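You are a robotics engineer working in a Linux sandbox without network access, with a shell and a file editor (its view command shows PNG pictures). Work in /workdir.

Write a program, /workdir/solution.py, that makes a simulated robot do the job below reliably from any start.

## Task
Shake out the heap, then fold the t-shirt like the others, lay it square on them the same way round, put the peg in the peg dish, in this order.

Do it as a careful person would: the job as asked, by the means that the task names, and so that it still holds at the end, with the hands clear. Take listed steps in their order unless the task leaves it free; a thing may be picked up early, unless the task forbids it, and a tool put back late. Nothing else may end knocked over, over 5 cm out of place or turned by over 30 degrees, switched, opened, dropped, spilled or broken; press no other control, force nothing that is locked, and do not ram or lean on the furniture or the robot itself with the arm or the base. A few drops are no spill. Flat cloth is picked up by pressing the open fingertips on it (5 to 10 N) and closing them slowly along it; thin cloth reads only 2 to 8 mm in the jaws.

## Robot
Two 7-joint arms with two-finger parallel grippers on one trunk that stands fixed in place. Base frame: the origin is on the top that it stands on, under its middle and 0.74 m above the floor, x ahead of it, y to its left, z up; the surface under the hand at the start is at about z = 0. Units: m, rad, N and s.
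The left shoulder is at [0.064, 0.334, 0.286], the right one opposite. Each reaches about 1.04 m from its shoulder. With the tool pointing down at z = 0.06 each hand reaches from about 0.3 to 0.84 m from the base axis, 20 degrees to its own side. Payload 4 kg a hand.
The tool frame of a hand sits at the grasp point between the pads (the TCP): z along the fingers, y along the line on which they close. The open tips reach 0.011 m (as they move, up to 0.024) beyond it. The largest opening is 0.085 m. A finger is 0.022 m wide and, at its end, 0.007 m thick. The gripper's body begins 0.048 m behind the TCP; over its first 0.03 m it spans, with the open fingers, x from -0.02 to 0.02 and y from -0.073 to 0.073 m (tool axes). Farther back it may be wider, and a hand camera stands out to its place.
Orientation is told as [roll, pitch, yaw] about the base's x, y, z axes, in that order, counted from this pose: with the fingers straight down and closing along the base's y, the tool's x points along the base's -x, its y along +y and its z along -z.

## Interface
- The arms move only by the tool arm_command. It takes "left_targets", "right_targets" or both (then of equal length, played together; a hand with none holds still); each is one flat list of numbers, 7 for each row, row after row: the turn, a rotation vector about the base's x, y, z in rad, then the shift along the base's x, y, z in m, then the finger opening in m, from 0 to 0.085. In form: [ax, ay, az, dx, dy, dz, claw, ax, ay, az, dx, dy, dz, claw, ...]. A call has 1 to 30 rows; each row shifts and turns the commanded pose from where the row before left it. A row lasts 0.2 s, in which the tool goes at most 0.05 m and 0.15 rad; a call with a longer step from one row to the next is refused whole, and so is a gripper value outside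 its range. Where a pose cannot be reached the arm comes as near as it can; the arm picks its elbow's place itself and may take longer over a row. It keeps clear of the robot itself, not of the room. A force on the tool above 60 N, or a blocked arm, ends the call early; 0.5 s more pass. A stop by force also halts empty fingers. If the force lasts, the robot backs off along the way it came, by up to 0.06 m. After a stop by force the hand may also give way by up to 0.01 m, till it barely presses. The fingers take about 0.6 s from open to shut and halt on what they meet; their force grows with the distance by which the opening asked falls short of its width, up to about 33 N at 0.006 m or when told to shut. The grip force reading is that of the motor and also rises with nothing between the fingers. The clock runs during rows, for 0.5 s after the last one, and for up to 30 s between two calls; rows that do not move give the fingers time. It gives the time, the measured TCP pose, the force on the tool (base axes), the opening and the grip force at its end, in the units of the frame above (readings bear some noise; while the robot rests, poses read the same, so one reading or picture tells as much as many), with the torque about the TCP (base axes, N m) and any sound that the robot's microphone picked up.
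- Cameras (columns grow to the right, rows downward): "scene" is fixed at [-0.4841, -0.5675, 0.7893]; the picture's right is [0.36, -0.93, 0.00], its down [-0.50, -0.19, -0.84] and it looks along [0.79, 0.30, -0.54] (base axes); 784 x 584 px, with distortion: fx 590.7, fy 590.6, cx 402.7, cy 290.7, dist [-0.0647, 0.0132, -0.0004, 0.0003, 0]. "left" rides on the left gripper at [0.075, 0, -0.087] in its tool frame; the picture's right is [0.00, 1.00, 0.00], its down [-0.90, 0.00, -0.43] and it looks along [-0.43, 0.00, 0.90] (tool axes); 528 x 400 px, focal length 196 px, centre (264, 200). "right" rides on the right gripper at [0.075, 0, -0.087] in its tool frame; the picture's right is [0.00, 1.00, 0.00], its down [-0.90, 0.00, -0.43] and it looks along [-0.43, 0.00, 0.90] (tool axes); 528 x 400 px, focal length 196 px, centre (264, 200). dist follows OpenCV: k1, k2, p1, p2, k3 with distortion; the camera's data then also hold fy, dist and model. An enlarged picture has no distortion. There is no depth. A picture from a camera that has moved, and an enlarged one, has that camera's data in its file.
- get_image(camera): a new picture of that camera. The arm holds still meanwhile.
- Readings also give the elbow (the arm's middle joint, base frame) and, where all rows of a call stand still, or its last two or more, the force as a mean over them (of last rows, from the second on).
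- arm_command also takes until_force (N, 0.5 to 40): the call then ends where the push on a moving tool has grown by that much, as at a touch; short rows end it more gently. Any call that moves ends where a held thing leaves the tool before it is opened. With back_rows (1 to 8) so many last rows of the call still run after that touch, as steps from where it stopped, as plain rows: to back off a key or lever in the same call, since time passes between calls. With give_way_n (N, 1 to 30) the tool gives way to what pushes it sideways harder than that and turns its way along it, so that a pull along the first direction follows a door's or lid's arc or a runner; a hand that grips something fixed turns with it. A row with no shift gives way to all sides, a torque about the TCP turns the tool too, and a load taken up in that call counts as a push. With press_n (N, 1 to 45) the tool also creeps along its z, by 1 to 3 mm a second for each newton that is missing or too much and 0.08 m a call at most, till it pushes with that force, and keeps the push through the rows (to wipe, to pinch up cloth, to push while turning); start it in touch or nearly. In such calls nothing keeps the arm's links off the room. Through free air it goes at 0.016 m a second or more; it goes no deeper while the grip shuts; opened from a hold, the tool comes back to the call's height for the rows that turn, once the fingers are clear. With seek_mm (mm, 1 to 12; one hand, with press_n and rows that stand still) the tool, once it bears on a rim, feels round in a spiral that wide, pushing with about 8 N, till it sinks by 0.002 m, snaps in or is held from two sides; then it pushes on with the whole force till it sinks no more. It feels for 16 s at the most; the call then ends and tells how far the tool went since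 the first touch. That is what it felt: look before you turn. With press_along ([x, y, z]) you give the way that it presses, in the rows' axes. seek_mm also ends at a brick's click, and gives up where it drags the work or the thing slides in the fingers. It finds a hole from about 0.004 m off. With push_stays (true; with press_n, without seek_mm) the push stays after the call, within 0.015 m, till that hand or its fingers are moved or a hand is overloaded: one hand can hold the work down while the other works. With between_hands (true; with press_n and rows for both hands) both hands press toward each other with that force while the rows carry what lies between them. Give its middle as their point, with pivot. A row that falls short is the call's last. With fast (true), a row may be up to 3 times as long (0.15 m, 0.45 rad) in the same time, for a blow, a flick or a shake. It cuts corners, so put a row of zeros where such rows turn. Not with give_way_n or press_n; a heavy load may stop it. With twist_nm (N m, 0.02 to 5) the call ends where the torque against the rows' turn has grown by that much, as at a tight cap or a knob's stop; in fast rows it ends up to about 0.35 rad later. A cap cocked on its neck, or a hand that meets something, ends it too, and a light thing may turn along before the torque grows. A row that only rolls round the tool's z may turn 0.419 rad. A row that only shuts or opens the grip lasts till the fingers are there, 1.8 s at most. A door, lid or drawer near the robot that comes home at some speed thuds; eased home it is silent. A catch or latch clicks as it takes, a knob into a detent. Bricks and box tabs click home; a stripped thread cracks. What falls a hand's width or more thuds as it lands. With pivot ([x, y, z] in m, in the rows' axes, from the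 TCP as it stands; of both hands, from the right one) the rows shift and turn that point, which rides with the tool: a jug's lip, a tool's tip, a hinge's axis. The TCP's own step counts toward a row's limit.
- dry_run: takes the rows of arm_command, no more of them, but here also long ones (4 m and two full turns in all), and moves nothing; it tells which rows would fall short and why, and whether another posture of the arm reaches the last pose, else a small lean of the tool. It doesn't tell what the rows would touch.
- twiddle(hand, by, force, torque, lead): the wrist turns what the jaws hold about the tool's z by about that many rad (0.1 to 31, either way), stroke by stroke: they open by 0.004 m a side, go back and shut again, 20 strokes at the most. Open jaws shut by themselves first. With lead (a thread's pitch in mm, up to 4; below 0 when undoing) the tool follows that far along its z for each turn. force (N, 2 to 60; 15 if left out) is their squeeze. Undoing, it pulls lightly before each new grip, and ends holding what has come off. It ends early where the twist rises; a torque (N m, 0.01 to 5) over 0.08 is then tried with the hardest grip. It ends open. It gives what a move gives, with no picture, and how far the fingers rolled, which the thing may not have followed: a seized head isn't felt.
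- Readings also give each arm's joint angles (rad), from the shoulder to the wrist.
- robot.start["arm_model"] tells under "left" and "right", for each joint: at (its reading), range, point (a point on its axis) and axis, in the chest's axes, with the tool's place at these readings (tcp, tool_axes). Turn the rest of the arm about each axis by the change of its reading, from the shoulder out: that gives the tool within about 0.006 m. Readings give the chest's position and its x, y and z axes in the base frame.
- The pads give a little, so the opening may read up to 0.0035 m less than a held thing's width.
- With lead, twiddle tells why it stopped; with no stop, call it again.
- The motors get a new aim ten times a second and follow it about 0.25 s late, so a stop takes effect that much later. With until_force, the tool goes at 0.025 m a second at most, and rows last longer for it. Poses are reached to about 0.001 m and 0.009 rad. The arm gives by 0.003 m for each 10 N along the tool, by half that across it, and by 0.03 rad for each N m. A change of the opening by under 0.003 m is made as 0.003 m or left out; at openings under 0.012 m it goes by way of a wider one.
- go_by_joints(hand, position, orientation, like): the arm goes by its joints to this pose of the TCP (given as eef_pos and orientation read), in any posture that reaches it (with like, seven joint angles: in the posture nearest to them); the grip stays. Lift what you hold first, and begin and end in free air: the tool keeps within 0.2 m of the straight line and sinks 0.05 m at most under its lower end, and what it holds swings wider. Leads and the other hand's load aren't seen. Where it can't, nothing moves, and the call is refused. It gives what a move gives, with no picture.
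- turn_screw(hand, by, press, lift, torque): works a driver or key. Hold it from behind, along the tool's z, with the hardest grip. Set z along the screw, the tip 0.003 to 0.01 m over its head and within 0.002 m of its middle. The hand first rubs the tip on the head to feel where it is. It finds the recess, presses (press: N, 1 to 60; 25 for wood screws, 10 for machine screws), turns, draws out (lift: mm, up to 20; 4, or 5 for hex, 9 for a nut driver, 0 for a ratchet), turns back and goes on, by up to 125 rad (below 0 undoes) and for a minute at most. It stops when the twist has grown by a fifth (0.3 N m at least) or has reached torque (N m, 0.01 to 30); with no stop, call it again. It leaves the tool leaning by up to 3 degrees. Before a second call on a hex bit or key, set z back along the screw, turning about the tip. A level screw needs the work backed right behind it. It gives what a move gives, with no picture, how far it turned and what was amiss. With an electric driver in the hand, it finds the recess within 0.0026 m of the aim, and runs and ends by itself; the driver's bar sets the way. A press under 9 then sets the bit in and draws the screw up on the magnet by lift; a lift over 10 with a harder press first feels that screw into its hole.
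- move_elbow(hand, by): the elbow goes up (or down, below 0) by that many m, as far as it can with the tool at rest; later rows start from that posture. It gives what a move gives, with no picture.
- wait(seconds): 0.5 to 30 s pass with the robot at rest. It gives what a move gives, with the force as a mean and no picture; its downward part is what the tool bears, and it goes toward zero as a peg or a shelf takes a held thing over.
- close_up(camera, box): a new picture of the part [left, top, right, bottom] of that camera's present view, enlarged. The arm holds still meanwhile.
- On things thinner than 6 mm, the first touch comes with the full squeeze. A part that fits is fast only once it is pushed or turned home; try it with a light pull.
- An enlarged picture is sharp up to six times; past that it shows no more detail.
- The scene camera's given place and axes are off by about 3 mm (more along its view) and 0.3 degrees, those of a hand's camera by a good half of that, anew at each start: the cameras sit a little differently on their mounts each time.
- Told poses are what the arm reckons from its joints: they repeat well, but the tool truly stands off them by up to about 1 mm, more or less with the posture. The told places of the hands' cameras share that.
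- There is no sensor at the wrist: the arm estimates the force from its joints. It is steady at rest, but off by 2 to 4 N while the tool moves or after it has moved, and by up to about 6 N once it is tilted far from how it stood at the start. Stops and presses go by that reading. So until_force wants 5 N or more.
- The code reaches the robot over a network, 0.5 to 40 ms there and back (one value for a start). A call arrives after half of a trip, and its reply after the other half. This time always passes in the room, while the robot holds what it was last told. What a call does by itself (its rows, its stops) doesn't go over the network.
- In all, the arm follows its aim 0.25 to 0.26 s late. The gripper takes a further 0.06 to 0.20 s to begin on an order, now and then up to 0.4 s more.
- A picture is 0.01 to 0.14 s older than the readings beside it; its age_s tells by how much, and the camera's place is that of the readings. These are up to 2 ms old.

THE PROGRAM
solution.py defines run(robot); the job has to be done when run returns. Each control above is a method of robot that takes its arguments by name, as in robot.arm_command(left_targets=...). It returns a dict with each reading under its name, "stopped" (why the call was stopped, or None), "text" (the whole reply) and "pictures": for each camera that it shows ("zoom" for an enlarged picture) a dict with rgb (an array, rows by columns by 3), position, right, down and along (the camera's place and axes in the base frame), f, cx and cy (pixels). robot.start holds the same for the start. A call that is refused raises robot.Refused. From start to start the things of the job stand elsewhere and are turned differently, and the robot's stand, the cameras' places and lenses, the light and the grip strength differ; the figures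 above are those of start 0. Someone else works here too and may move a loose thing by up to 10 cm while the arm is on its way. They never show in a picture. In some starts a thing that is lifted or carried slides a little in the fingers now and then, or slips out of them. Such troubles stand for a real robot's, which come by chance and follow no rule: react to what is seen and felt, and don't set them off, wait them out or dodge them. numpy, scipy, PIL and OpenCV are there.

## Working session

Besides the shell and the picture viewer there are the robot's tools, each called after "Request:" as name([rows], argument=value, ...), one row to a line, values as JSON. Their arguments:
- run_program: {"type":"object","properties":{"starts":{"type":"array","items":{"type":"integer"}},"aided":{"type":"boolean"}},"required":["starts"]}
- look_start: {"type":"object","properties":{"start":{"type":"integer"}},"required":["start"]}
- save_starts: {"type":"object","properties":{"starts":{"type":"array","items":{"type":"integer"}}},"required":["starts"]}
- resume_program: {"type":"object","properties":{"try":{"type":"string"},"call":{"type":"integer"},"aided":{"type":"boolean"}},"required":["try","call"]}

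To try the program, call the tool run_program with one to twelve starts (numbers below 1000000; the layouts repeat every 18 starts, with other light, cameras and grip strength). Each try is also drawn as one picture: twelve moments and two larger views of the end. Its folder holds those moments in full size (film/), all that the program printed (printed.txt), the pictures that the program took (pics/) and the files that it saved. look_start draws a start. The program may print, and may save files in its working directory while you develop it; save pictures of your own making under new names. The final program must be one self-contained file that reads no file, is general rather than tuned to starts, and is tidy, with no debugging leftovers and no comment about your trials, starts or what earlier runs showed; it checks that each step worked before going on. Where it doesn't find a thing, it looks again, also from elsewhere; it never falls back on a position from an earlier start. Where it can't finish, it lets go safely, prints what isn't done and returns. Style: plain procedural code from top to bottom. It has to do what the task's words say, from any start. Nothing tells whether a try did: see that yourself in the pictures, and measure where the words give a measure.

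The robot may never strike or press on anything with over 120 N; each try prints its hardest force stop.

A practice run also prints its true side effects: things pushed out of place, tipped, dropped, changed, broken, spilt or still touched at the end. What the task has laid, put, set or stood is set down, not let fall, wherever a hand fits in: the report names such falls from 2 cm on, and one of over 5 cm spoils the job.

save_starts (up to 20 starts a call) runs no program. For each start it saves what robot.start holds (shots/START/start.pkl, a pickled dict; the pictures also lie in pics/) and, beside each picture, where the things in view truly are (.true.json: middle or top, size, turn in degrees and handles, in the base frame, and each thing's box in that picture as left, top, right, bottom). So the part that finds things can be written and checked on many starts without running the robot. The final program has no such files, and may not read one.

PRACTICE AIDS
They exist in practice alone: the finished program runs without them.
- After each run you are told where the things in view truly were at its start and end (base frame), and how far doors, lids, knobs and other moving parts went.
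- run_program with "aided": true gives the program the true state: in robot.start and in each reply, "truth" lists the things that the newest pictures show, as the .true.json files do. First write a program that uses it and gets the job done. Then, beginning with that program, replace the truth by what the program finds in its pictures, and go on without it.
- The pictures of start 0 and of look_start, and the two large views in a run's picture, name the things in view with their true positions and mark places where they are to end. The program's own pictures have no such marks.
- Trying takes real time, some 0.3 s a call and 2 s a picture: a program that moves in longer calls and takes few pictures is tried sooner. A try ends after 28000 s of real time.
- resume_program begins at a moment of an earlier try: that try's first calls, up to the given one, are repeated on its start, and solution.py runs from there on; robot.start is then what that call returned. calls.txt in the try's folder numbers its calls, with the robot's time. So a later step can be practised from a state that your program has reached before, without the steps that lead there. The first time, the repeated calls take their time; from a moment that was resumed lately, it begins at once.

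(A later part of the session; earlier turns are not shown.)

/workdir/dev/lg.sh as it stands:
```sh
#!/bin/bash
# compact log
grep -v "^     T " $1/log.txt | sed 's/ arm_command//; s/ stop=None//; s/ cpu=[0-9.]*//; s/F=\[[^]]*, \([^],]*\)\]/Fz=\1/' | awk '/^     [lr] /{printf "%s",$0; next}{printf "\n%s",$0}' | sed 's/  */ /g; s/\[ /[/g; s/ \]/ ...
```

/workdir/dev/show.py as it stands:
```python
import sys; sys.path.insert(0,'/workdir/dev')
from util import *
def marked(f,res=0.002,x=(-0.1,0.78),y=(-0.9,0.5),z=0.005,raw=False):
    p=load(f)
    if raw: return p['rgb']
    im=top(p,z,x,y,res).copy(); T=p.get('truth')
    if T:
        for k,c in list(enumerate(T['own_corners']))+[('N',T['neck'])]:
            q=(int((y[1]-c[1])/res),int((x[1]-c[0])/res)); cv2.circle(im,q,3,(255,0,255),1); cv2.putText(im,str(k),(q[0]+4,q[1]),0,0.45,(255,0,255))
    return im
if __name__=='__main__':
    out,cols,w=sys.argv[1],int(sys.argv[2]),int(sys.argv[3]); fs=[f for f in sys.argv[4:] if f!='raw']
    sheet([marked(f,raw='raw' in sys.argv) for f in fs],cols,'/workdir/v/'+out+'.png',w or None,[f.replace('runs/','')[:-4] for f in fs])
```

View /workdir/v/a.png

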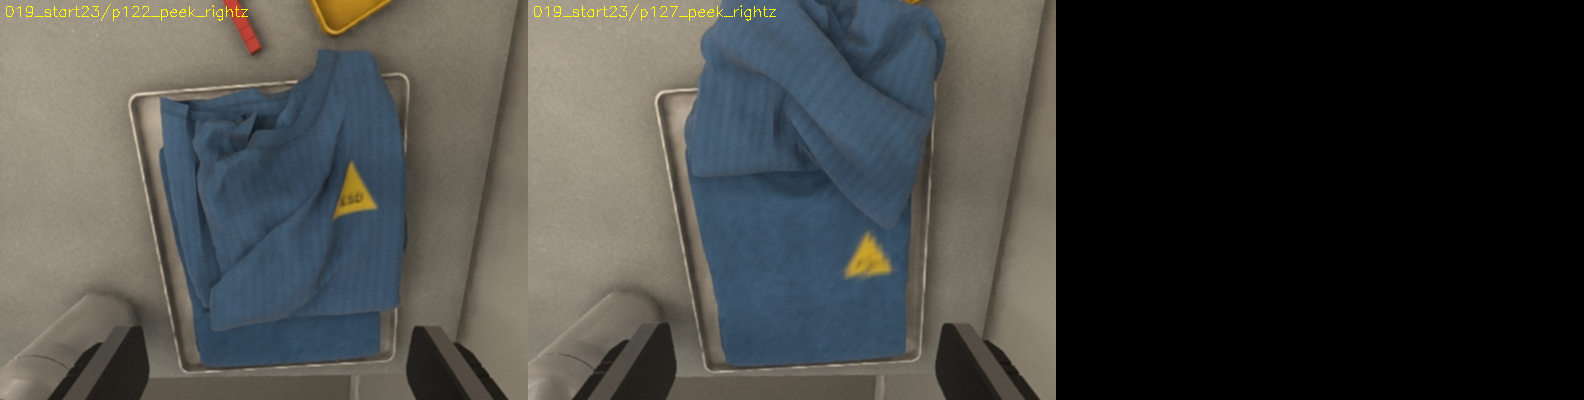

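```bash
cd /workdir; ls runs; ls src_v1 src_v2; grep -n "^def \|\"\"\"" src_v2/d_*.py | cut -c1-170; for r in runs/00[5-9]* runs/01[01]*; do echo $r $(grep -oE "(tuck|fold)_[a-z_]*" $r/log.txt | sort | uniq -c | tr '\n' ' '); done
```

```text
002_start6
003_start6
004_start0
004_start1
004_start12
004_start6
005_start1
005_start19
005_start24
005_start37
005_start42
005_start6
006_start12
006_start30
006_start6
007_start6
008_start0
008_start1
008_start4
008_start9
009_start10
009_start12
009_start3
009_start6
010_start20
010_start23
010_start25
010_start27
011_start23
012_start23
013_start12
013_start6
014_start23
015_start23
016_start23
017_start23
018_start23
019_start23
src_v1:
a_motion.py
b_vision.py
c_unfold.py

src_v2:
a_motion.py
b_vision.py
c_unfold.py
d_fold.py
f_job.py
3:def lay_down_fold(outward):
4:    """Open the jaws a little and sweep the pinched tufts flat before leaving them."""
10:def fold_sides(shoulder, hem):
11:    """Hang the shirt from one fold line and lay it down in a zigzag, so that both sides go under it."""
26:def pinch_across(axis, down, inset, opening):
27:    """Pinch both edges of the folded shirt, so far down from its collar, with the jaws travelling along it."""
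32:def abreast(stations, speed):
33:    """Poses that take the line between the hands through stations: its middle and the way that it faces."""
42:def fold_in_half(axis):
43:    """Lift the band by the line of its last fold and lay it back with the collar on top, pointing away."""
runs/005_start1
runs/005_start19
runs/005_start24
runs/005_start37
runs/005_start42
runs/005_start6
runs/006_start12
runs/006_start30
runs/006_start6
runs/007_start6
runs/008_start0
runs/008_start1
runs/008_start4
runs/008_start9
runs/009_start10
runs/009_start12
runs/009_start3
runs/009_start6
runs/010_start20
runs/010_start23 5 fold_sides
runs/010_start25 5 fold_sides
runs/010_start27
runs/011_start23 5 fold_in_half
```

```bash
cd /workdir; sed -n 1,60p src_v2/d_fold.py; ls runs/011_start23/*.pkl runs/010_start2[35]/*z.pkl; python dev/show.py a 3 0 raw $(ls runs/010_start23/*z.pkl | tail -2) $(ls runs/010_start25/*z.pkl | tail -2) $(ls runs/011_start23/*z.pkl)
```

```text
# ---------------------------------------------------------------- folding

def lay_down_fold(outward):
    """Open the jaws a little and sweep the pinched tufts flat before leaving them."""
    shifts = [[0.002 * outward, 0, 0.001], [0.004 * outward, 0, 0], [0.004 * outward, 0, 0.002],
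              [0.015 * outward, 0, 0.004], [0.015 * outward, 0, 0.012], [0, 0, 0.03]]
    play(extend(staying(*HANDS), shifts, 0.03))


def fold_sides(shoulder, hem):
    """Hang the shirt from one fold line and lay it down in a zigzag, so that both sides go under it."""
    pinch_pair(shoulder, hem, 0.05)
    span = np.linalg.norm(shoulder - hem)
    width, depth = 2 * FOLDED_HALF, FOLDED_HALF + SLEEVE_REACH
    far, y = min(state['corner'][0] - 0.085, 0.6), shelf_edge() - 0.03
    start = far - (depth - width)
    play(shaken(carry(span, [(start - 0.08, y - 0.02, 0.35), (start - 0.04, y - 0.01, depth + 0.08)], 0.35), 0))
    check_holds(*HANDS)
    stations = [(start - 0.03, y - 0.01, depth + 0.03), (far - 0.02, y, width + 0.02), (far - 0.02, y, width - 0.02),
                (far - width + 0.07, y + 0.01, 0.07), (far - width + 0.005, y + 0.02, 0.032)]
    play(carry(span, stations, 0.25))
    check_holds(*HANDS)
    lay_down_fold(-1)


def pinch_across(axis, down, inset, opening):
    """Pinch both edges of the folded shirt, so far down from its collar, with the jaws travelling along it."""
    spots = {hand: on_table(axis, [down, side * (FOLDED_HALF - inset)]) for hand, side in zip(HANDS, (-1, 1))}
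    pinch({hand: (spot, jaw_yaw(hand, spot, axis[1], 2.4)) for hand, spot in spots.items()}, opening)


def abreast(stations, speed):
    """Poses that take the line between the hands through stations: its middle and the way that it faces."""
    line = (state['left'] - state['right'])[:2]
    half, facing = np.linalg.norm(line) / 2, heading(-across(line))
    return route(speed=speed, **{
        hand: [to([x - side * half * np.sin(angle), y + side * half * np.cos(angle), z],
                  yaw=state[hand][5] + angle - facing, firm=(0.6, 0.2, 3)) for x, y, z, angle in stations]
        for hand, side in zip(HANDS, (1, -1))})


def fold_in_half(axis):
    """Lift the band by the line of its last fold and lay it back with the collar on top, pointing away."""
    pinch_across(axis, FOLDED_LENGTH, INSET, 0.05)
    facing, (x, y) = heading(-axis[1]), on_table(axis, [FOLDED_LENGTH, 0])
    far, middle, top = min(state['corner'][0] - 0.07, 0.63), work_middle() + 0.045, FOLDED_LENGTH + 0.06
    stations = [(x - 0.02, y, 0.18, facing), (far - 0.2, middle, top, 0.85 * facing), (far - 0.15, middle, top, 0.4 * facing),
                (far - 0.08, middle, top, 0), (far, middle, top - 0.02, 0)]
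    play(extend(abreast(stations, 0.3), np.zeros((2, 3))))
    check_holds(*HANDS)
    stations = [(far, middle, FOLDED_LENGTH + 0.01, 0), (far - FOLDED_LENGTH + 0.06, middle, 0.07, 0),
                (far - FOLDED_LENGTH - 0.005, middle, 0.034, 0)]
    play(abreast(stations, 0.25))
    check_holds(*HANDS)
    lay_down_fold(-1)


runs/010_start23/p004_look_rightz.pkl
runs/010_start23/p024_look_rightz.pkl
runs/010_start23/p032_look_rightz.pkl
runs/010_start23/p040_look_rightz.pkl
runs/010_start23/p048_look_rightz.pkl
runs/010_start23/p056_look_rightz.pkl
runs/010_start23/p064_look_rightz.pkl
runs/010_start23/p072_look_rightz.pkl
runs/010_start25/p004_look_rightz.pkl
runs/010_start25/p024_look_rightz.pkl
runs/010_start25/p032_look_rightz.pkl
runs/010_start25/p040_look_rightz.pkl
runs/010_start25/p048_look_rightz.pkl
runs/010_start25/p056_look_rightz.pkl
runs/010_start25/p064_look_rightz.pkl
runs/011_start23/p050_overview_right.pkl
runs/011_start23/p051_look_rightz.pkl
runs/011_start23/p058_x_right.pkl
runs/011_start23/p061_overview_right.pkl
runs/011_start23/p062_look_rightz.pkl
```

View /workdir/v/a.png

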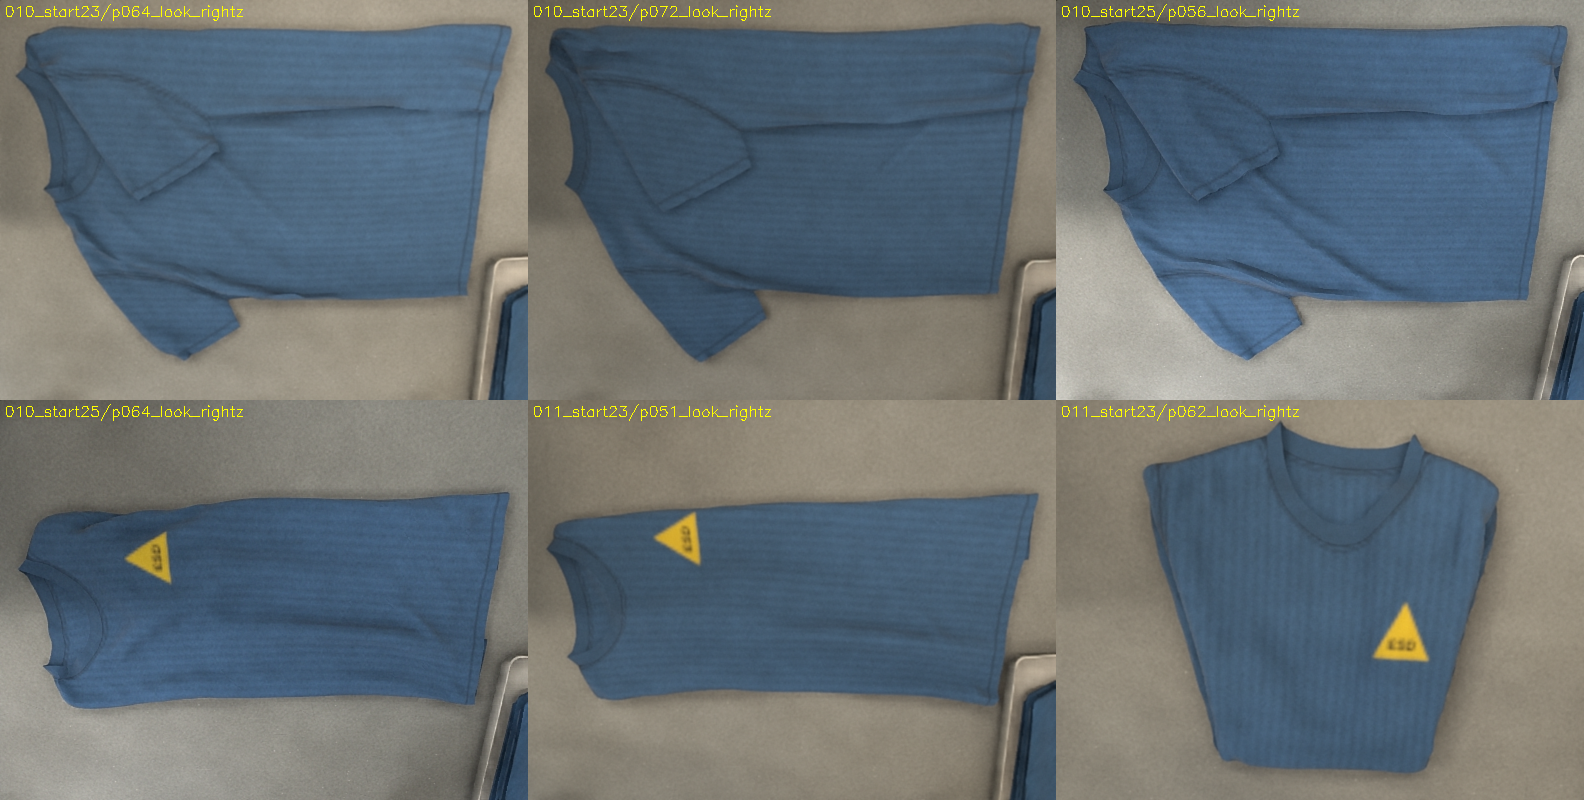

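```bash
cd /workdir; sed -n '44,54p' runs/011_start23/calls.txt; ls runs/011_start23/*.st | head -3; bash dev/lg.sh runs/011_start23 | cut -c1-250 | head -16;  bash dev/lg.sh runs/010_start23 "fold_sides|SEE" | cut -c1-250 | head -40; cat dev/t4.py; python dev/t4.py -v runs/011_start23/p051_look_rightz.pkl runs/010_start25/p064_look_rightz.pkl runs/010_start23/p048_look_rightz.pkl
```

```text
44 114.0 s arm_command
45 116.1 s arm_command
46 118.4 s arm_command
47 118.4 s get_image
48 118.5 s close_up
49 120.2 s arm_command
50 120.2 s get_image
51 120.3 s close_up
52 123.1 s arm_command
53 127.0 s arm_command
54 131.6 s arm_command
runs/011_start23/s049.st
runs/011_start23/s050.st
runs/011_start23/s051.st
#49 [1243s t=120.2] advance>look>overview rows=2 l [0.19 0.119 0.38] o=[0.04 -0.15 2.] Fz=-0.3 w=0.0851 f=0.1 q=[0.83 -0.27 -0.08 1.86 -0.08 1.4 0.24] r [0.33 -0.097 0.5] o=[0.14 0. 3.14] Fz=-1.4 w=0.0851 f=0.0 q=[0.47 0.08 -0.36 1.17 0.13 1.8 -0.79]
#50 [1243s t=0.0] get_image advance>look>overview>photograph 
#51 [1244s t=0.0] close_up advance>look>enlarge 
SEE area 0.179 collar (array([0.444, 0.269]), array([0.023, -1.]))
SEE logo True shape (array([0.439, 0.269]), array([0.014, -1.])) 0.6832367034202758 0.023630864411312902
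#52 [1256s t=123.1] advance>fold_in_half>pinch_across>pinch rows=10 l [0.316 -0.093 0.024] o=[-0.1 -0. 3.16] Fz=7.1 w=0.0507 f=0.5 q=[1.02 0.82 0.09 1.62 -0.22 0.77 -0.81] r [0.575 -0.089 0.024] o=[-0.06 -0. 3.16] Fz=5.5 w=0.0503 f=0.5 q=[0.3 0.96 -0
#53 [1310s t=127.0] advance>fold_in_half>pinch_across>pinch rows=8 l [0.317 -0.094 0.028] o=[-0.1 -0.01 3.15] Fz=2.2 w=0.0033 f=32.9 q=[1.02 0.82 0.09 1.62 -0.22 0.78 -0.81] r [0.575 -0.088 0.028] o=[-0.06 0. 3.16] Fz=1.6 w=0.0041 f=32.6 q=[0.3 0.96 
#54 [1371s t=131.6] advance>fold_in_half rows=18 l [0.629 0.078 0.398] o=[0.21 -0.09 1.56] Fz=-0.3 w=0.003 f=32.7 q=[0.15 0.73 -0.87 0.69 0.64 1.66 0.9] r [0.63 -0.182 0.398] o=[0.13 0.12 1.57] Fz=-3.0 w=0.0037 f=33.2 q=[0.23 0.61 0.06 0.73 -0.12 1.6
#55 [1412s t=134.6] advance>fold_in_half rows=12 l [0.265 0.079 0.035] o=[-0.06 0.23 1.56] Fz=0.3 w=0.003 f=32.8 q=[0.49 0.79 -0.7 2.03 0.74 0.86 -0.1] r [0.266 -0.182 0.036] o=[-0.25 -0.18 1.57] Fz=4.1 w=0.0037 f=33.0 q=[0.64 0.61 0.02 2.2 -0.01 0.6
#56 [1437s t=136.7] advance>fold_in_half>lay_down_fold rows=7 l [0.225 0.079 0.084] o=[-0.05 0.23 1.56] Fz=-0.2 w=0.0296 f=0.1 q=[0.5 0.66 -0.79 2.07 0.61 0.93 -0.1] r [0.225 -0.182 0.084] o=[-0.23 -0.17 1.56] Fz=-2.5 w=0.0296 f=0.2 q=[0.71 0.45 0.02
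#57 [1444s t=140.4] rows=7 l [0.19 0.118 0.38] o=[0.05 0.16 2.] Fz=-0.1 w=0.0851 f=0.0 q=[0.17 -0.09 -0.87 1.68 0.05 1.62 0.1] r [0.25 -0.588 0.419] o=[0.09 -0.04 3.12] Fz=-1.2 w=0.0851 f=0.0 q=[0.71 -0.4 1.16 1.57 0.36 1.64 0.46]
#58 [1446s t=0.0] get_image photograph 
#59 [1450s t=143.3] look>overview rows=5 l [0.19 0.118 0.38] o=[-0.05 0.05 2.] Fz=-0.8 w=0.0851 f=0.1 q=[0.13 -0.12 -0.74 1.7 -0.08 1.6 0.28] r [0.331 -0.098 0.5] o=[0.13 0.01 3.15] Fz=-0.8 w=0.0851 f=0.1 q=[0.83 0.06 0.05 1.18 0.08 1.8 -0.74]
#60 [1456s t=148.2] go_by_joints look>overview>settle_left_elbow rows=0 l [0.19 0.118 0.38] o=[-0.05 0.06 2.] Fz=-0.2 w=0.0851 f=0.1 q=[1.75 0.07 0.91 1.63 -0.11 1.78 0.3]
#61 [1457s t=0.0] get_image look>overview>photograph 
#62 [1458s t=0.0] close_up look>enlarge 
SEE area 0.043 collar None
SEE loose None
SEE area 0.191 collar None
SEE loose (array([0.343, -0.171]), array([0.799, -0.601]))
SEE area 0.264 collar (array([0.533, 0.262]), array([-0.027, -1.]))
SEE logo 0 neck -0.00784874 shape (array([0.437, 0.264]), array([0.097, -0.995])) 0.6734661198018369 0.1416791452010371
SEE corner (np.int64(1092), -1) [0.687 -0.184] shoulder [0.389 0.22]
SEE hem [0.425 -0.397]
SEE area 0.259 collar (array([0.536, 0.278]), array([0.043, -0.999]))
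SEE logo 0 neck 0.052173376 shape (array([0.43 , 0.274]), array([0.123, -0.992])) 0.6806636983277167 0.12506255188218054
SEE corner (np.int64(1078), -1) [0.673 -0.241] shoulder [0.395 0.227]
SEE hem [0.425 -0.392]
#41 [1073s t=102.7] advance>fold_sides>pinch_pair>pinch rows=12 l [0.397 0.227 0.025] o=[-0.01 0.27 1.62] Fz=7.2 w=0.0507 f=1.3 q=[0.67 0.69 0.24 2.06 0.17 0.56 0.9] r [0.426 -0.392 0.023] o=[-0. -0. 1.62] Fz=4.4 w=0.0507 f=1.0 q=[-0.05 0.64 0.18 2.1
#42 [1104s t=106.2] advance>fold_sides>pinch_pair>pinch rows=8 l [0.397 0.227 0.028] o=[-0.02 0.28 1.62] Fz=2.5 w=0.0041 f=33.7 q=[0.67 0.68 0.24 2.06 0.17 0.56 0.9] r [0.426 -0.392 0.027] o=[-0. 0. 1.61] Fz=1.9 w=0.0037 f=32.3 q=[-0.05 0.63 0.18 2.1
#43 [1154s t=110.2] advance>fold_sides rows=16 l [0.358 0.188 0.567] o=[0.48 -0.36 1.73] Fz=-2.1 w=0.0041 f=32.7 q=[0.68 -0.31 0.24 1.43 -0.06 1.44 0.97] r [0.357 -0.431 0.567] o=[0.53 -0.11 1.72] Fz=0.0 w=0.0037 f=32.4 q=[-0.18 -0.3 0.14 1.39 -0.02 
#44 [1193s t=114.0] advance>fold_sides rows=16 l [0.319 0.219 0.033] o=[-0.01 0.46 1.57] Fz=2.0 w=0.0041 f=32.5 q=[0.77 0.69 0.01 2.15 0.52 0.7 0.34] r [0.319 -0.401 0.034] o=[-0.15 0.08 1.57] Fz=0.1 w=0.0037 f=32.8 q=[-0.24 0.57 0.08 2.28 -0.16 0.46
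#45 [1210s t=116.1] advance>fold_sides>lay_down_fold rows=7 l [0.279 0.219 0.081] o=[-0. 0.46 1.57] Fz=-1.4 w=0.03 f=0.0 q=[0.82 0.53 -0.03 2.22 0.43 0.8 0.36] r [0.279 -0.401 0.082] o=[-0.15 0.08 1.57] Fz=-1.3 w=0.0303 f=0.1 q=[-0.25 0.38 0.12 2.36 
SEE area 0.176 collar (array([0.444, 0.268]), array([0.013, -1.]))
SEE logo 0 neck -0.0136835575 shape (array([0.426, 0.268]), array([0.04 , -0.999])) 0.6796420693545437 0.07892487395455079
SEE corner (np.int64(931), -1) [0.68 -0.155] shoulder [0.302 0.221]
SEE hem [0.402 -0.398]
SEE area 0.22 collar (array([0.549, 0.275]), array([0.137, -0.991]))
SEE logo 0 neck -0.0058918 shape (array([0.435, 0.26]), array([0.185, -0.983])) 0.6801759448367809 0.11568146771212723
SEE corner (np.int64(1034), -1) [0.686 -0.216] shoulder [0.414 0.21]
SEE hem [0.523 -0.402]
SEE area 0.254 collar (array([0.548, 0.28]), array([0.066, -0.998]))
SEE logo 0 neck -0.012486458 shape (array([0.444, 0.273]), array([0.093, -0.996])) 0.6683671353444302 0.11919153716166844
SEE corner (np.int64(900), -1) [0.658 -0.277] shoulder [0.408 0.23]
SEE hem [0.412 -0.381]
import sys; sys.path.insert(0,'/workdir/dev'); from util import *
exec(''.join(open('/workdir/src/'+f).read() for f in ('a_motion.py','b_vision.py','c_unfold.py','d_fold.py','f_job.py')))
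np.set_printoptions(precision=3,suppress=True,linewidth=200)
V='-v' in sys.argv
def log(*a):
    if V: print('    ',*a)
for name in 'fold_hem lay_open fold_side take_heap draw_out pinch'.split():
    globals()[name]=(lambda name: lambda *a: print('  ->',name,*[np.round(x,3) if isinstance(x,float) else x for x in a]))(name)
for f in [a for a in sys.argv[1:] if a!='-v']:
    p=load(f); state['corner']=p['corner']; print(f[5:-4],end='\n' if V else '')
    look=lambda: (p,shirt_mask(p))
    r=advance()
    if r: print('  -> folded',r)
011_start23/p051_look_rightz
     SEE area 0.179 collar (array([0.444, 0.269]), array([ 0.015, -1.   ]))
     SEE logo True shape (array([0.439, 0.269]), array([ 0.015, -1.   ])) 0.6816232665888553 0.13206286590739233 0.020587427300102448
     SEE corner [ 0.68  -0.155] shoulder None
     SEE loose None
  -> pinch {'right': (array([ 0.571, -0.405]), np.float64(2.995964144718128))}
  -> draw_out right 0.78
010_start25/p064_look_rightz
     SEE area 0.182 collar (array([0.425, 0.216]), array([ 0.096, -0.995]))
     SEE logo True shape (array([0.432, 0.217]), array([ 0.029, -1.   ])) 0.6842082624236998 0.1333732384427833 0.013622954701114937
     SEE corner [ 0.666 -0.189] shoulder None
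     SEE loose None
  -> pinch {'right': (array([ 0.569, -0.449]), np.float64(2.9110948259040703))}
  -> draw_out right 0.78
010_start23/p048_look_rightz
     SEE area 0.179 collar (array([0.444, 0.268]), array([ 0.013, -1.   ]))
     SEE logo True shape (array([0.439, 0.268]), array([ 0.015, -1.   ])) 0.6825471328061032 0.13188988716904754 0.021149320340230454
     SEE corner [ 0.679 -0.155] shoulder None
     SEE loose None
  -> pinch {'right': (array([ 0.57 , -0.405]), np.float64(2.9959711244355396))}
  -> draw_out right 0.78
```

```bash
cd /workdir; ls; ls src dev src_v2; wc -l src/* src_v2/*; cat src/a_motion*
```

```text
dev
mk.sh
pics
runs
shots
solution.py
src
src_v1
src_v2
start0
v
dev:
base.py
chain.py
e1.py
e2.py
e3.py
e4.py
e5.py
e6.py
hook.py
kin.py
last.sh
lg.sh
m1.py
m2.py
m3.py
m3.sh
m4.py
m5.py
m6.py
m7.py
main1.py
main2.py
main3.py
mm.sh
mock.py
opt.py
show.py
t1.py
t2.py
t3.py
t4.py
t5.py
t6.py
t7.py
t8.py
util.py
x.sh
x1.py
x2.py

src:
a_motion.py
b_vision.py
c_unfold.py
d_fold.py
f_job.py

src_v2:
a_motion.py
b_vision.py
c_unfold.py
d_fold.py
f_job.py
  292 src/a_motion.py
  284 src/b_vision.py
  219 src/c_unfold.py
   96 src/d_fold.py
  116 src/f_job.py
  275 src_v2/a_motion.py
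  237 src_v2/b_vision.py
  214 src_v2/c_unfold.py
   57 src_v2/d_fold.py
   69 src_v2/f_job.py
 1859 total
import cv2
import numpy as np
from scipy.ndimage import gaussian_filter1d, maximum_filter1d
from scipy.optimize import least_squares
from scipy.spatial.transform import Rotation

HANDS = ('left', 'right')
OTHER = {'left': 'right', 'right': 'left'}
SHOULDER = {'left': np.array([0.06, 0.33, 0.286]), 'right': np.array([0.06, -0.33, 0.286])}
LINKS = (0, 0, 0.4208, 0, 0.3143, 0, 0.3095)
JOINT_LIMITS = np.array([3.05, 2.2, 3.05, 2.53, 3.05, 2.04, 3.05])
ARM_RADII = np.array([0.06, 0.065, 0.07, 0.07, 0.07, 0.06] + [0.047] * 7 + [0.03, 0.02, 0.02, 0.012])
POSTS = np.concatenate([np.linspace([0, 0, 0.03], [-0.19, 0, 0.95], 10)]
                       + [np.linspace(top * [1, 1, 0.1], top, 4) for top in SHOULDER.values()])
OPEN = 0.085
ELBOW_ASIDE = {'left': -0.06, 'right': 0}

# How firmly a waypoint keeps its lean along and across the jaws' travel, and its yaw.
LOOSE, STEADY, PINCH, AIMED, FIXED = (0.1, 0.1, 0.15), (0.5, 0.25, 2), (8, 0.4, 8), (3, 3, 3), (30, 30, 30)

state = {}


class Setback(Exception):
    """A step did not work out; the job goes on from a fresh look."""


# ---------------------------------------------------------------- arms
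# A pose is [x, y, z, lean x, lean y, yaw, opening]: the hand is yawed, then its tip is leaned toward (lean x, lean y).

def unit(vector):
    return np.asarray(vector, float) / np.linalg.norm(vector)


def across(vector):
    return np.array([-vector[1], vector[0]])


def heading(vector):
    return np.arctan2(vector[1], vector[0])


def turn_of(poses):
    poses = np.reshape(poses, (-1, 7))
    lean = np.c_[poses[:, 4], -poses[:, 3], 0 * poses[:, 3]]
    return Rotation.from_rotvec(lean) * Rotation.from_rotvec(poses[:, 5:6] * [0, 0, 1])


def take_reading(reply):
    state['reply'] = reply
    for hand in HANDS:
        turn = Rotation.from_euler('xyz', reply[hand + '_orientation'])
        tip = turn.apply([0, 0, -1])
        lean = tip[:2] / np.sinc(np.arccos(np.clip(-tip[2], -1, 1)) / np.pi)
        yaw = (Rotation.from_rotvec([lean[1], -lean[0], 0]).inv() * turn).as_rotvec()[2]
        yaw += 2 * np.pi * np.round((state[hand][5] - yaw) / (2 * np.pi))
        state[hand] = np.r_[reply[hand + '_eef_pos'], lean, yaw, state[hand][6]]


def arm_frames(hand, joints):
    """Joint points, joint axes, tool point and tool axes for a batch of joint angles."""
    side = 1 if hand == 'left' else -1
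    x, y, z = np.eye(3)[:, None] + np.zeros((len(joints), 3))
    point = SHOULDER[hand] + 0 * x
    signs = np.array([-side, 1, side, 1, side, 1, side])
    cos, sin = np.cos(joints * signs).T[..., None], np.sin(joints * signs).T[..., None]
    points, axes = [], []
    for i in range(7):
        points.append(point)
        if i % 2:
            axes.append(y)
            x, z = cos[i] * x - sin[i] * z, cos[i] * z + sin[i] * x
        else:
            axes.append(signs[i] * z)
            x, y = cos[i] * x + sin[i] * y, cos[i] * y - sin[i] * x
            point = point + LINKS[i] * z
    return np.stack(points, 1), np.stack(axes, 1), point, np.stack([-x, -y, z], 2)


def arm_spheres(hand, joints, opening):
    points, _, tcp, tool = arm_frames(hand, joints)
    shoulder, elbow, wrist = points[:, 1], points[:, 3], points[:, 5]
    spheres = [shoulder + (elbow - shoulder) * k for k in (0.3, 0.48, 0.6, 0.72, 0.85, 1)]
    spheres += [elbow + (wrist - elbow) * k for k in (0.25, 0.5, 0.75, 1)]
    spheres += [tcp + tool @ np.array(k) for k in ([0, 0, -0.24], [0, 0, -0.17], [0, 0, -0.1], [0.08, 0, -0.1])]
    spheres += [tcp - 0.055 * tool[..., 2] + k * (0.025 + 0.35 * opening[:, None]) * tool[..., 1] for k in (-1, 1)]
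    return np.stack(spheres + [tcp], 1)


def follow(hand, paths):
    """Joint angles with which the arm follows each of a batch of pose paths, moving its joints least."""
    goals = turn_of(paths).as_matrix().reshape(paths.shape[:2] + (3, 3)) * [-1, 1, -1]
    joints = np.tile(state['reply'][hand + '_joint angles'], (len(paths), 1))
    offset = arm_frames(hand, joints[:1])[2] - state[hand][:3]
    course = []
    for k in list(range(paths.shape[1])) + [-1]:
        points, axes, tcp, tool = arm_frames(hand, joints)
        spin = goals[:, k] @ tool.transpose(0, 2, 1)
        spin = spin[:, [2, 0, 1], [1, 2, 0]] - spin[:, [1, 2, 0], [2, 0, 1]]
        error = np.concatenate([paths[:, k, :3] + offset - tcp, 0.15 * spin], 1)
        jacobian = np.concatenate([np.cross(axes, tcp[:, None] - points), 0.3 * axes], 2)
        normal = jacobian.transpose(0, 2, 1) @ jacobian + 3e-4 * np.eye(6)
        joints = joints + (jacobian @ np.linalg.solve(normal, error[..., None]))[..., 0]
        course.append(joints)
    return np.stack(course[:-2] + course[-1:], 1)


def room_clearance(spheres):
    """Gap between each sphere of an arm and the shelf, the neighbouring bench, the walls and the table."""
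    wall, edge = state['corner']
    gaps = [wall + np.interp(spheres[..., 2], [0.05, 0.4], [0.012, -0.02]) - spheres[..., 0],
            spheres[..., 1] - edge + 1.36, spheres[..., 2] + 0.03]
    for low, high in (([wall - 0.365, edge - 0.255, 0.36], [2, 2, 0.38]), ([wall - 0.35, edge - 0.24, 0.38], [2, 2, 0.47]),
                      ([wall - 0.15, edge - 0.24, 0.27], [2, 2, 0.36]), ([wall - 0.5, edge + 0.02, 0], [2, 2, 0.2])):
        outside = np.maximum(low - spheres, spheres - high)
        gaps.append(np.linalg.norm(np.maximum(outside, 0), axis=-1) + np.minimum(outside.max(-1), 0))
    return np.min(gaps, 0) - ARM_RADII


def nearest(spheres, others):
    squares = np.square(others).sum(-1)[:, None] - 2 * spheres @ others.transpose(0, 2, 1)
    return np.sqrt(squares.min(-1) + np.square(spheres).sum(-1) + 1e-9)


def wrists_of(hand, poses):
    """Where the wrist stands from its shoulder."""
    return poses[..., :3] + LINKS[6] * turn_of(poses).apply([0, 0, 1]).reshape(poses.shape[:-1] + (3,)) - SHOULDER[hand]


def strain(hand, paths, others):
    """Residuals that grow where paths come near limits, singular postures, the room or the other arm."""
    joints = follow(hand, paths)
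    count, steps = joints.shape[:2]
    spheres = arm_spheres(hand, joints.reshape(-1, 7), paths[..., 6].ravel()).reshape(count, steps, -1, 3)
    wrist = wrists_of(hand, paths)
    span = np.linalg.norm(wrist, axis=-1)
    arm_gap = nearest(spheres, others) - ARM_RADII
    post_gap = (nearest(spheres, POSTS[None]) - ARM_RADII)[..., 4:]
    excess = [40 * (span - 0.715), 40 * (0.27 - span), 4 * (np.abs(joints) - JOINT_LIMITS + 0.15),
              1.0 * (0.45 - joints[..., 5]), 3 * (0.18 - np.linalg.norm(wrist[..., :2], axis=-1)),
              2 * (np.linalg.norm(paths[..., 3:5], axis=-1) - 1.6), 30 * (0.035 - room_clearance(spheres)),
              30 * (0.09 - arm_gap), 30 * (0.08 - post_gap)]
    motion = np.diff(joints, axis=1, prepend=np.tile(state['reply'][hand + '_joint angles'], (count, 1, 1)))
    outward = wrist[:, -1, :2] / np.linalg.norm(wrist[:, -1, :2], axis=1, keepdims=True)
    elbow = spheres[:, -1, 5, :2] - SHOULDER[hand][:2]
    posture = [2.5 * (outward[:, 0] * elbow[:, 1] - outward[:, 1] * elbow[:, 0] - ELBOW_ASIDE[hand])]
    parts = [np.maximum(part, 0) for part in excess] + [0.8 * motion] + posture
    return np.concatenate([part.reshape(count, -1) for part in parts], 1), spheres


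def plan(hand, knots, firmness, samples, others):
    """Choose lean and yaw at the knots, as near the wanted ones as the arm and the room allow."""
    places = np.concatenate([k + np.arange(1, n + 1) / n for k, n in enumerate(samples)])
    blend = np.maximum(1 - np.abs(places[:, None] - np.arange(len(knots))), 0)
    cos, sin = np.cos(knots[1:, 5]), np.sin(knots[1:, 5])

    def changed(changes):
        trial = np.tile(knots, (len(changes), 1, 1))
        trial[:, 1:, 3:6] += changes.reshape(len(changes), -1, 3)
        return trial

    def residuals(changes):
        x, y, yaw = changes.reshape(len(changes), -1, 3).transpose(2, 0, 1)
        wanted = np.stack([cos * y - sin * x, cos * x + sin * y, yaw], -1) * firmness
        return np.c_[strain(hand, blend @ changed(changes), others)[0], wanted.reshape(len(changes), -1)]

    def slopes(change):
        values = residuals(change + np.r_[np.zeros((1, len(change))), 0.01 * np.eye(len(change))])
        return (values[1:] - values[0]).T / 0.01

    share = np.where(firmness[:, 1] < 1, np.clip(0.35 + 1.3 * (knots[1:, 2] - 0.3), 0.35, 1), 0)
    leans = [(0, 0, 0)] + [(r * np.cos(a), r * np.sin(a), 0) for r in (0.7, 1.3) for a in np.arange(10) * np.pi / 5]
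    outward = (knots[1:, :3] - SHOULDER[hand]) * [1, 1, 0]
    reaching = np.arange(0, 1.5, 0.05)[:, None, None] * outward / np.linalg.norm(outward, axis=1, keepdims=True)
    spans = np.linalg.norm(wrists_of(hand, changed(reaching)[:, 1:]), axis=-1)
    reaching = reaching[np.argmin(np.maximum(spans, 0.7), axis=0), np.arange(len(outward))]
    guesses = np.array([(np.outer(share, lean) + reaching).ravel() for lean in leans])
    guess = guesses[np.argmin(np.square(residuals(guesses)).sum(1))]
    best = least_squares(lambda change: residuals(change[None])[0], guess, slopes, max_nfev=14, ftol=0.01).x
    knots = changed(best[None])[0]
    return knots, strain(hand, (blend @ knots)[None], others)[1][0]


def to(point=None, z=None, yaw=None, lean=(0, 0), grip=None, firm=LOOSE):
    """A waypoint; what is left out stays as it was at the waypoint before."""
    pose = np.full(7, np.nan)
    if point is not None:
        pose[:len(point)] = point
    for index, value in ((2, z), (slice(3, 5), lean), (5, yaw), (6, grip)):
        if value is not None:
            pose[index] = value
    return pose, firm


def route(left=None, right=None, speed=0.5):
    """Poses, one for each row, that lead the hands through their waypoints together."""
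    wishes = {hand: points for hand, points in (('right', right), ('left', left)) if points}
    knots = {}
    for hand, points in wishes.items():
        knots[hand] = [state[hand]]
        for pose, _ in points:
            knots[hand].append(np.where(np.isnan(pose), knots[hand][-1], pose))
        knots[hand] = np.array(knots[hand])

    def longest(columns):
        return np.max([np.linalg.norm(np.diff(k[:, columns], axis=0), axis=1) for k in knots.values()], 0)

    samples = np.ceil(np.maximum(longest(slice(0, 3)) / 0.06, longest(slice(5, 6)) / 0.3) + 1.01).astype(int)
    bodies = {hand: arm_spheres(hand, np.array([state['reply'][hand + '_joint angles']]), state[hand][6:])
              for hand in HANDS}
    order = list(wishes)
    if len(order) == 2:
        bodies['left'] = bodies['left'] * 0 + SHOULDER['left']
        order.append('right')
    wanted = dict(knots)
    for step, hand in enumerate(order):
        if step == 2 and (nearest(bodies['left'], bodies['right']) - ARM_RADII).min() > 0.085:
            break
        firmness = np.array([firm for _, firm in wishes[hand]], float)
        knots[hand], bodies[hand] = plan(hand, wanted[hand], firmness, samples, bodies[OTHER[hand]])
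    for hand in wishes:
        if room_clearance(bodies[hand]).min() < min(0.003, room_clearance(bodies[hand][0]).min() - 0.003):
            raise Setback(f'the {hand} arm has no clear way')
    counts = np.maximum(longest(slice(0, 3)) / (0.2 * np.array(speed)), longest(slice(3, 6)) / 0.3)
    counts = np.maximum(np.ceil(counts - 0.05), 1).astype(int)
    return {hand: np.concatenate([np.linspace(k[i], k[i + 1], n + 1)[1:] for i, n in enumerate(counts)])
            for hand, k in knots.items()}


def extend(paths, shifts, grips=None):
    """Append rows that shift all the hands alike and may change their opening."""
    longer = {}
    for hand, path in paths.items():
        rows = np.tile(path[-1], (len(shifts), 1))
        rows[:, :3] += np.cumsum(shifts, axis=0)
        if grips is not None:
            rows[:, 6] = grips
        longer[hand] = np.r_[path, rows]
    return longer


def staying(*hands):
    return {hand: state[hand][None] for hand in hands}


def play(paths, **options):
    """Run the poses on the robot; a call that ends early is a setback."""
    length = len(next(iter(paths.values())))
    for first in range(0, length, 30):
        for hand, path in paths.items():
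            poses = np.r_[[path[first - 1] if first else state[hand]], path[first:first + 30]]
            turns = (turn_of(poses[1:]) * turn_of(poses[:-1]).inv()).as_rotvec()
            options[hand + '_targets'] = np.c_[turns, np.diff(poses[:, :3], axis=0), poses[1:, 6]].ravel().tolist()
            state[hand] = poses[-1]
        goals = {hand: state[hand][:3] for hand in paths}
        take_reading(state['robot'].arm_command(fast='press_n' not in options, **options))
        if state['reply']['stopped']:
            raise Setback(state['reply']['stopped'])
        if any(np.linalg.norm(state[hand][:3] - goal) > 0.025 for hand, goal in goals.items()):
            raise Setback('a hand fell short')


def move(left=None, right=None, speed=0.5):
    play(route(left, right, speed))


def take_posture(hand, waypoint, like):
    """Go to a waypoint by the joints, so that the elbow ends on a chosen side."""
    pose = waypoint[0]
    state[hand][5] = pose[5]
    angles = turn_of(pose)[0].as_euler('xyz').tolist()
    take_reading(state['robot'].go_by_joints(hand=hand, position=pose[:3].tolist(), orientation=angles, like=like))


def holds(hand):
    return state[hand][6] == 0 and state['reply'][hand + '_grip_width'] > 0.0007


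def check_holds(*hands):
    for hand in hands:
        if not holds(hand):
            raise Setback(f'the {hand} hand has no cloth')


def jaw_yaw(hand, point, direction, wanted=None):
    """The yaw that makes the jaws travel along a direction and keeps the wrist far from its stops."""
    if wanted is None:
        wanted = heading(np.asarray(point)[:2] - SHOULDER[hand][:2]) + np.pi - 0.5 * (hand == 'left')
    yaw = heading(direction) + np.pi / 2
    return yaw + np.pi * np.round((wanted - yaw) / np.pi)
```

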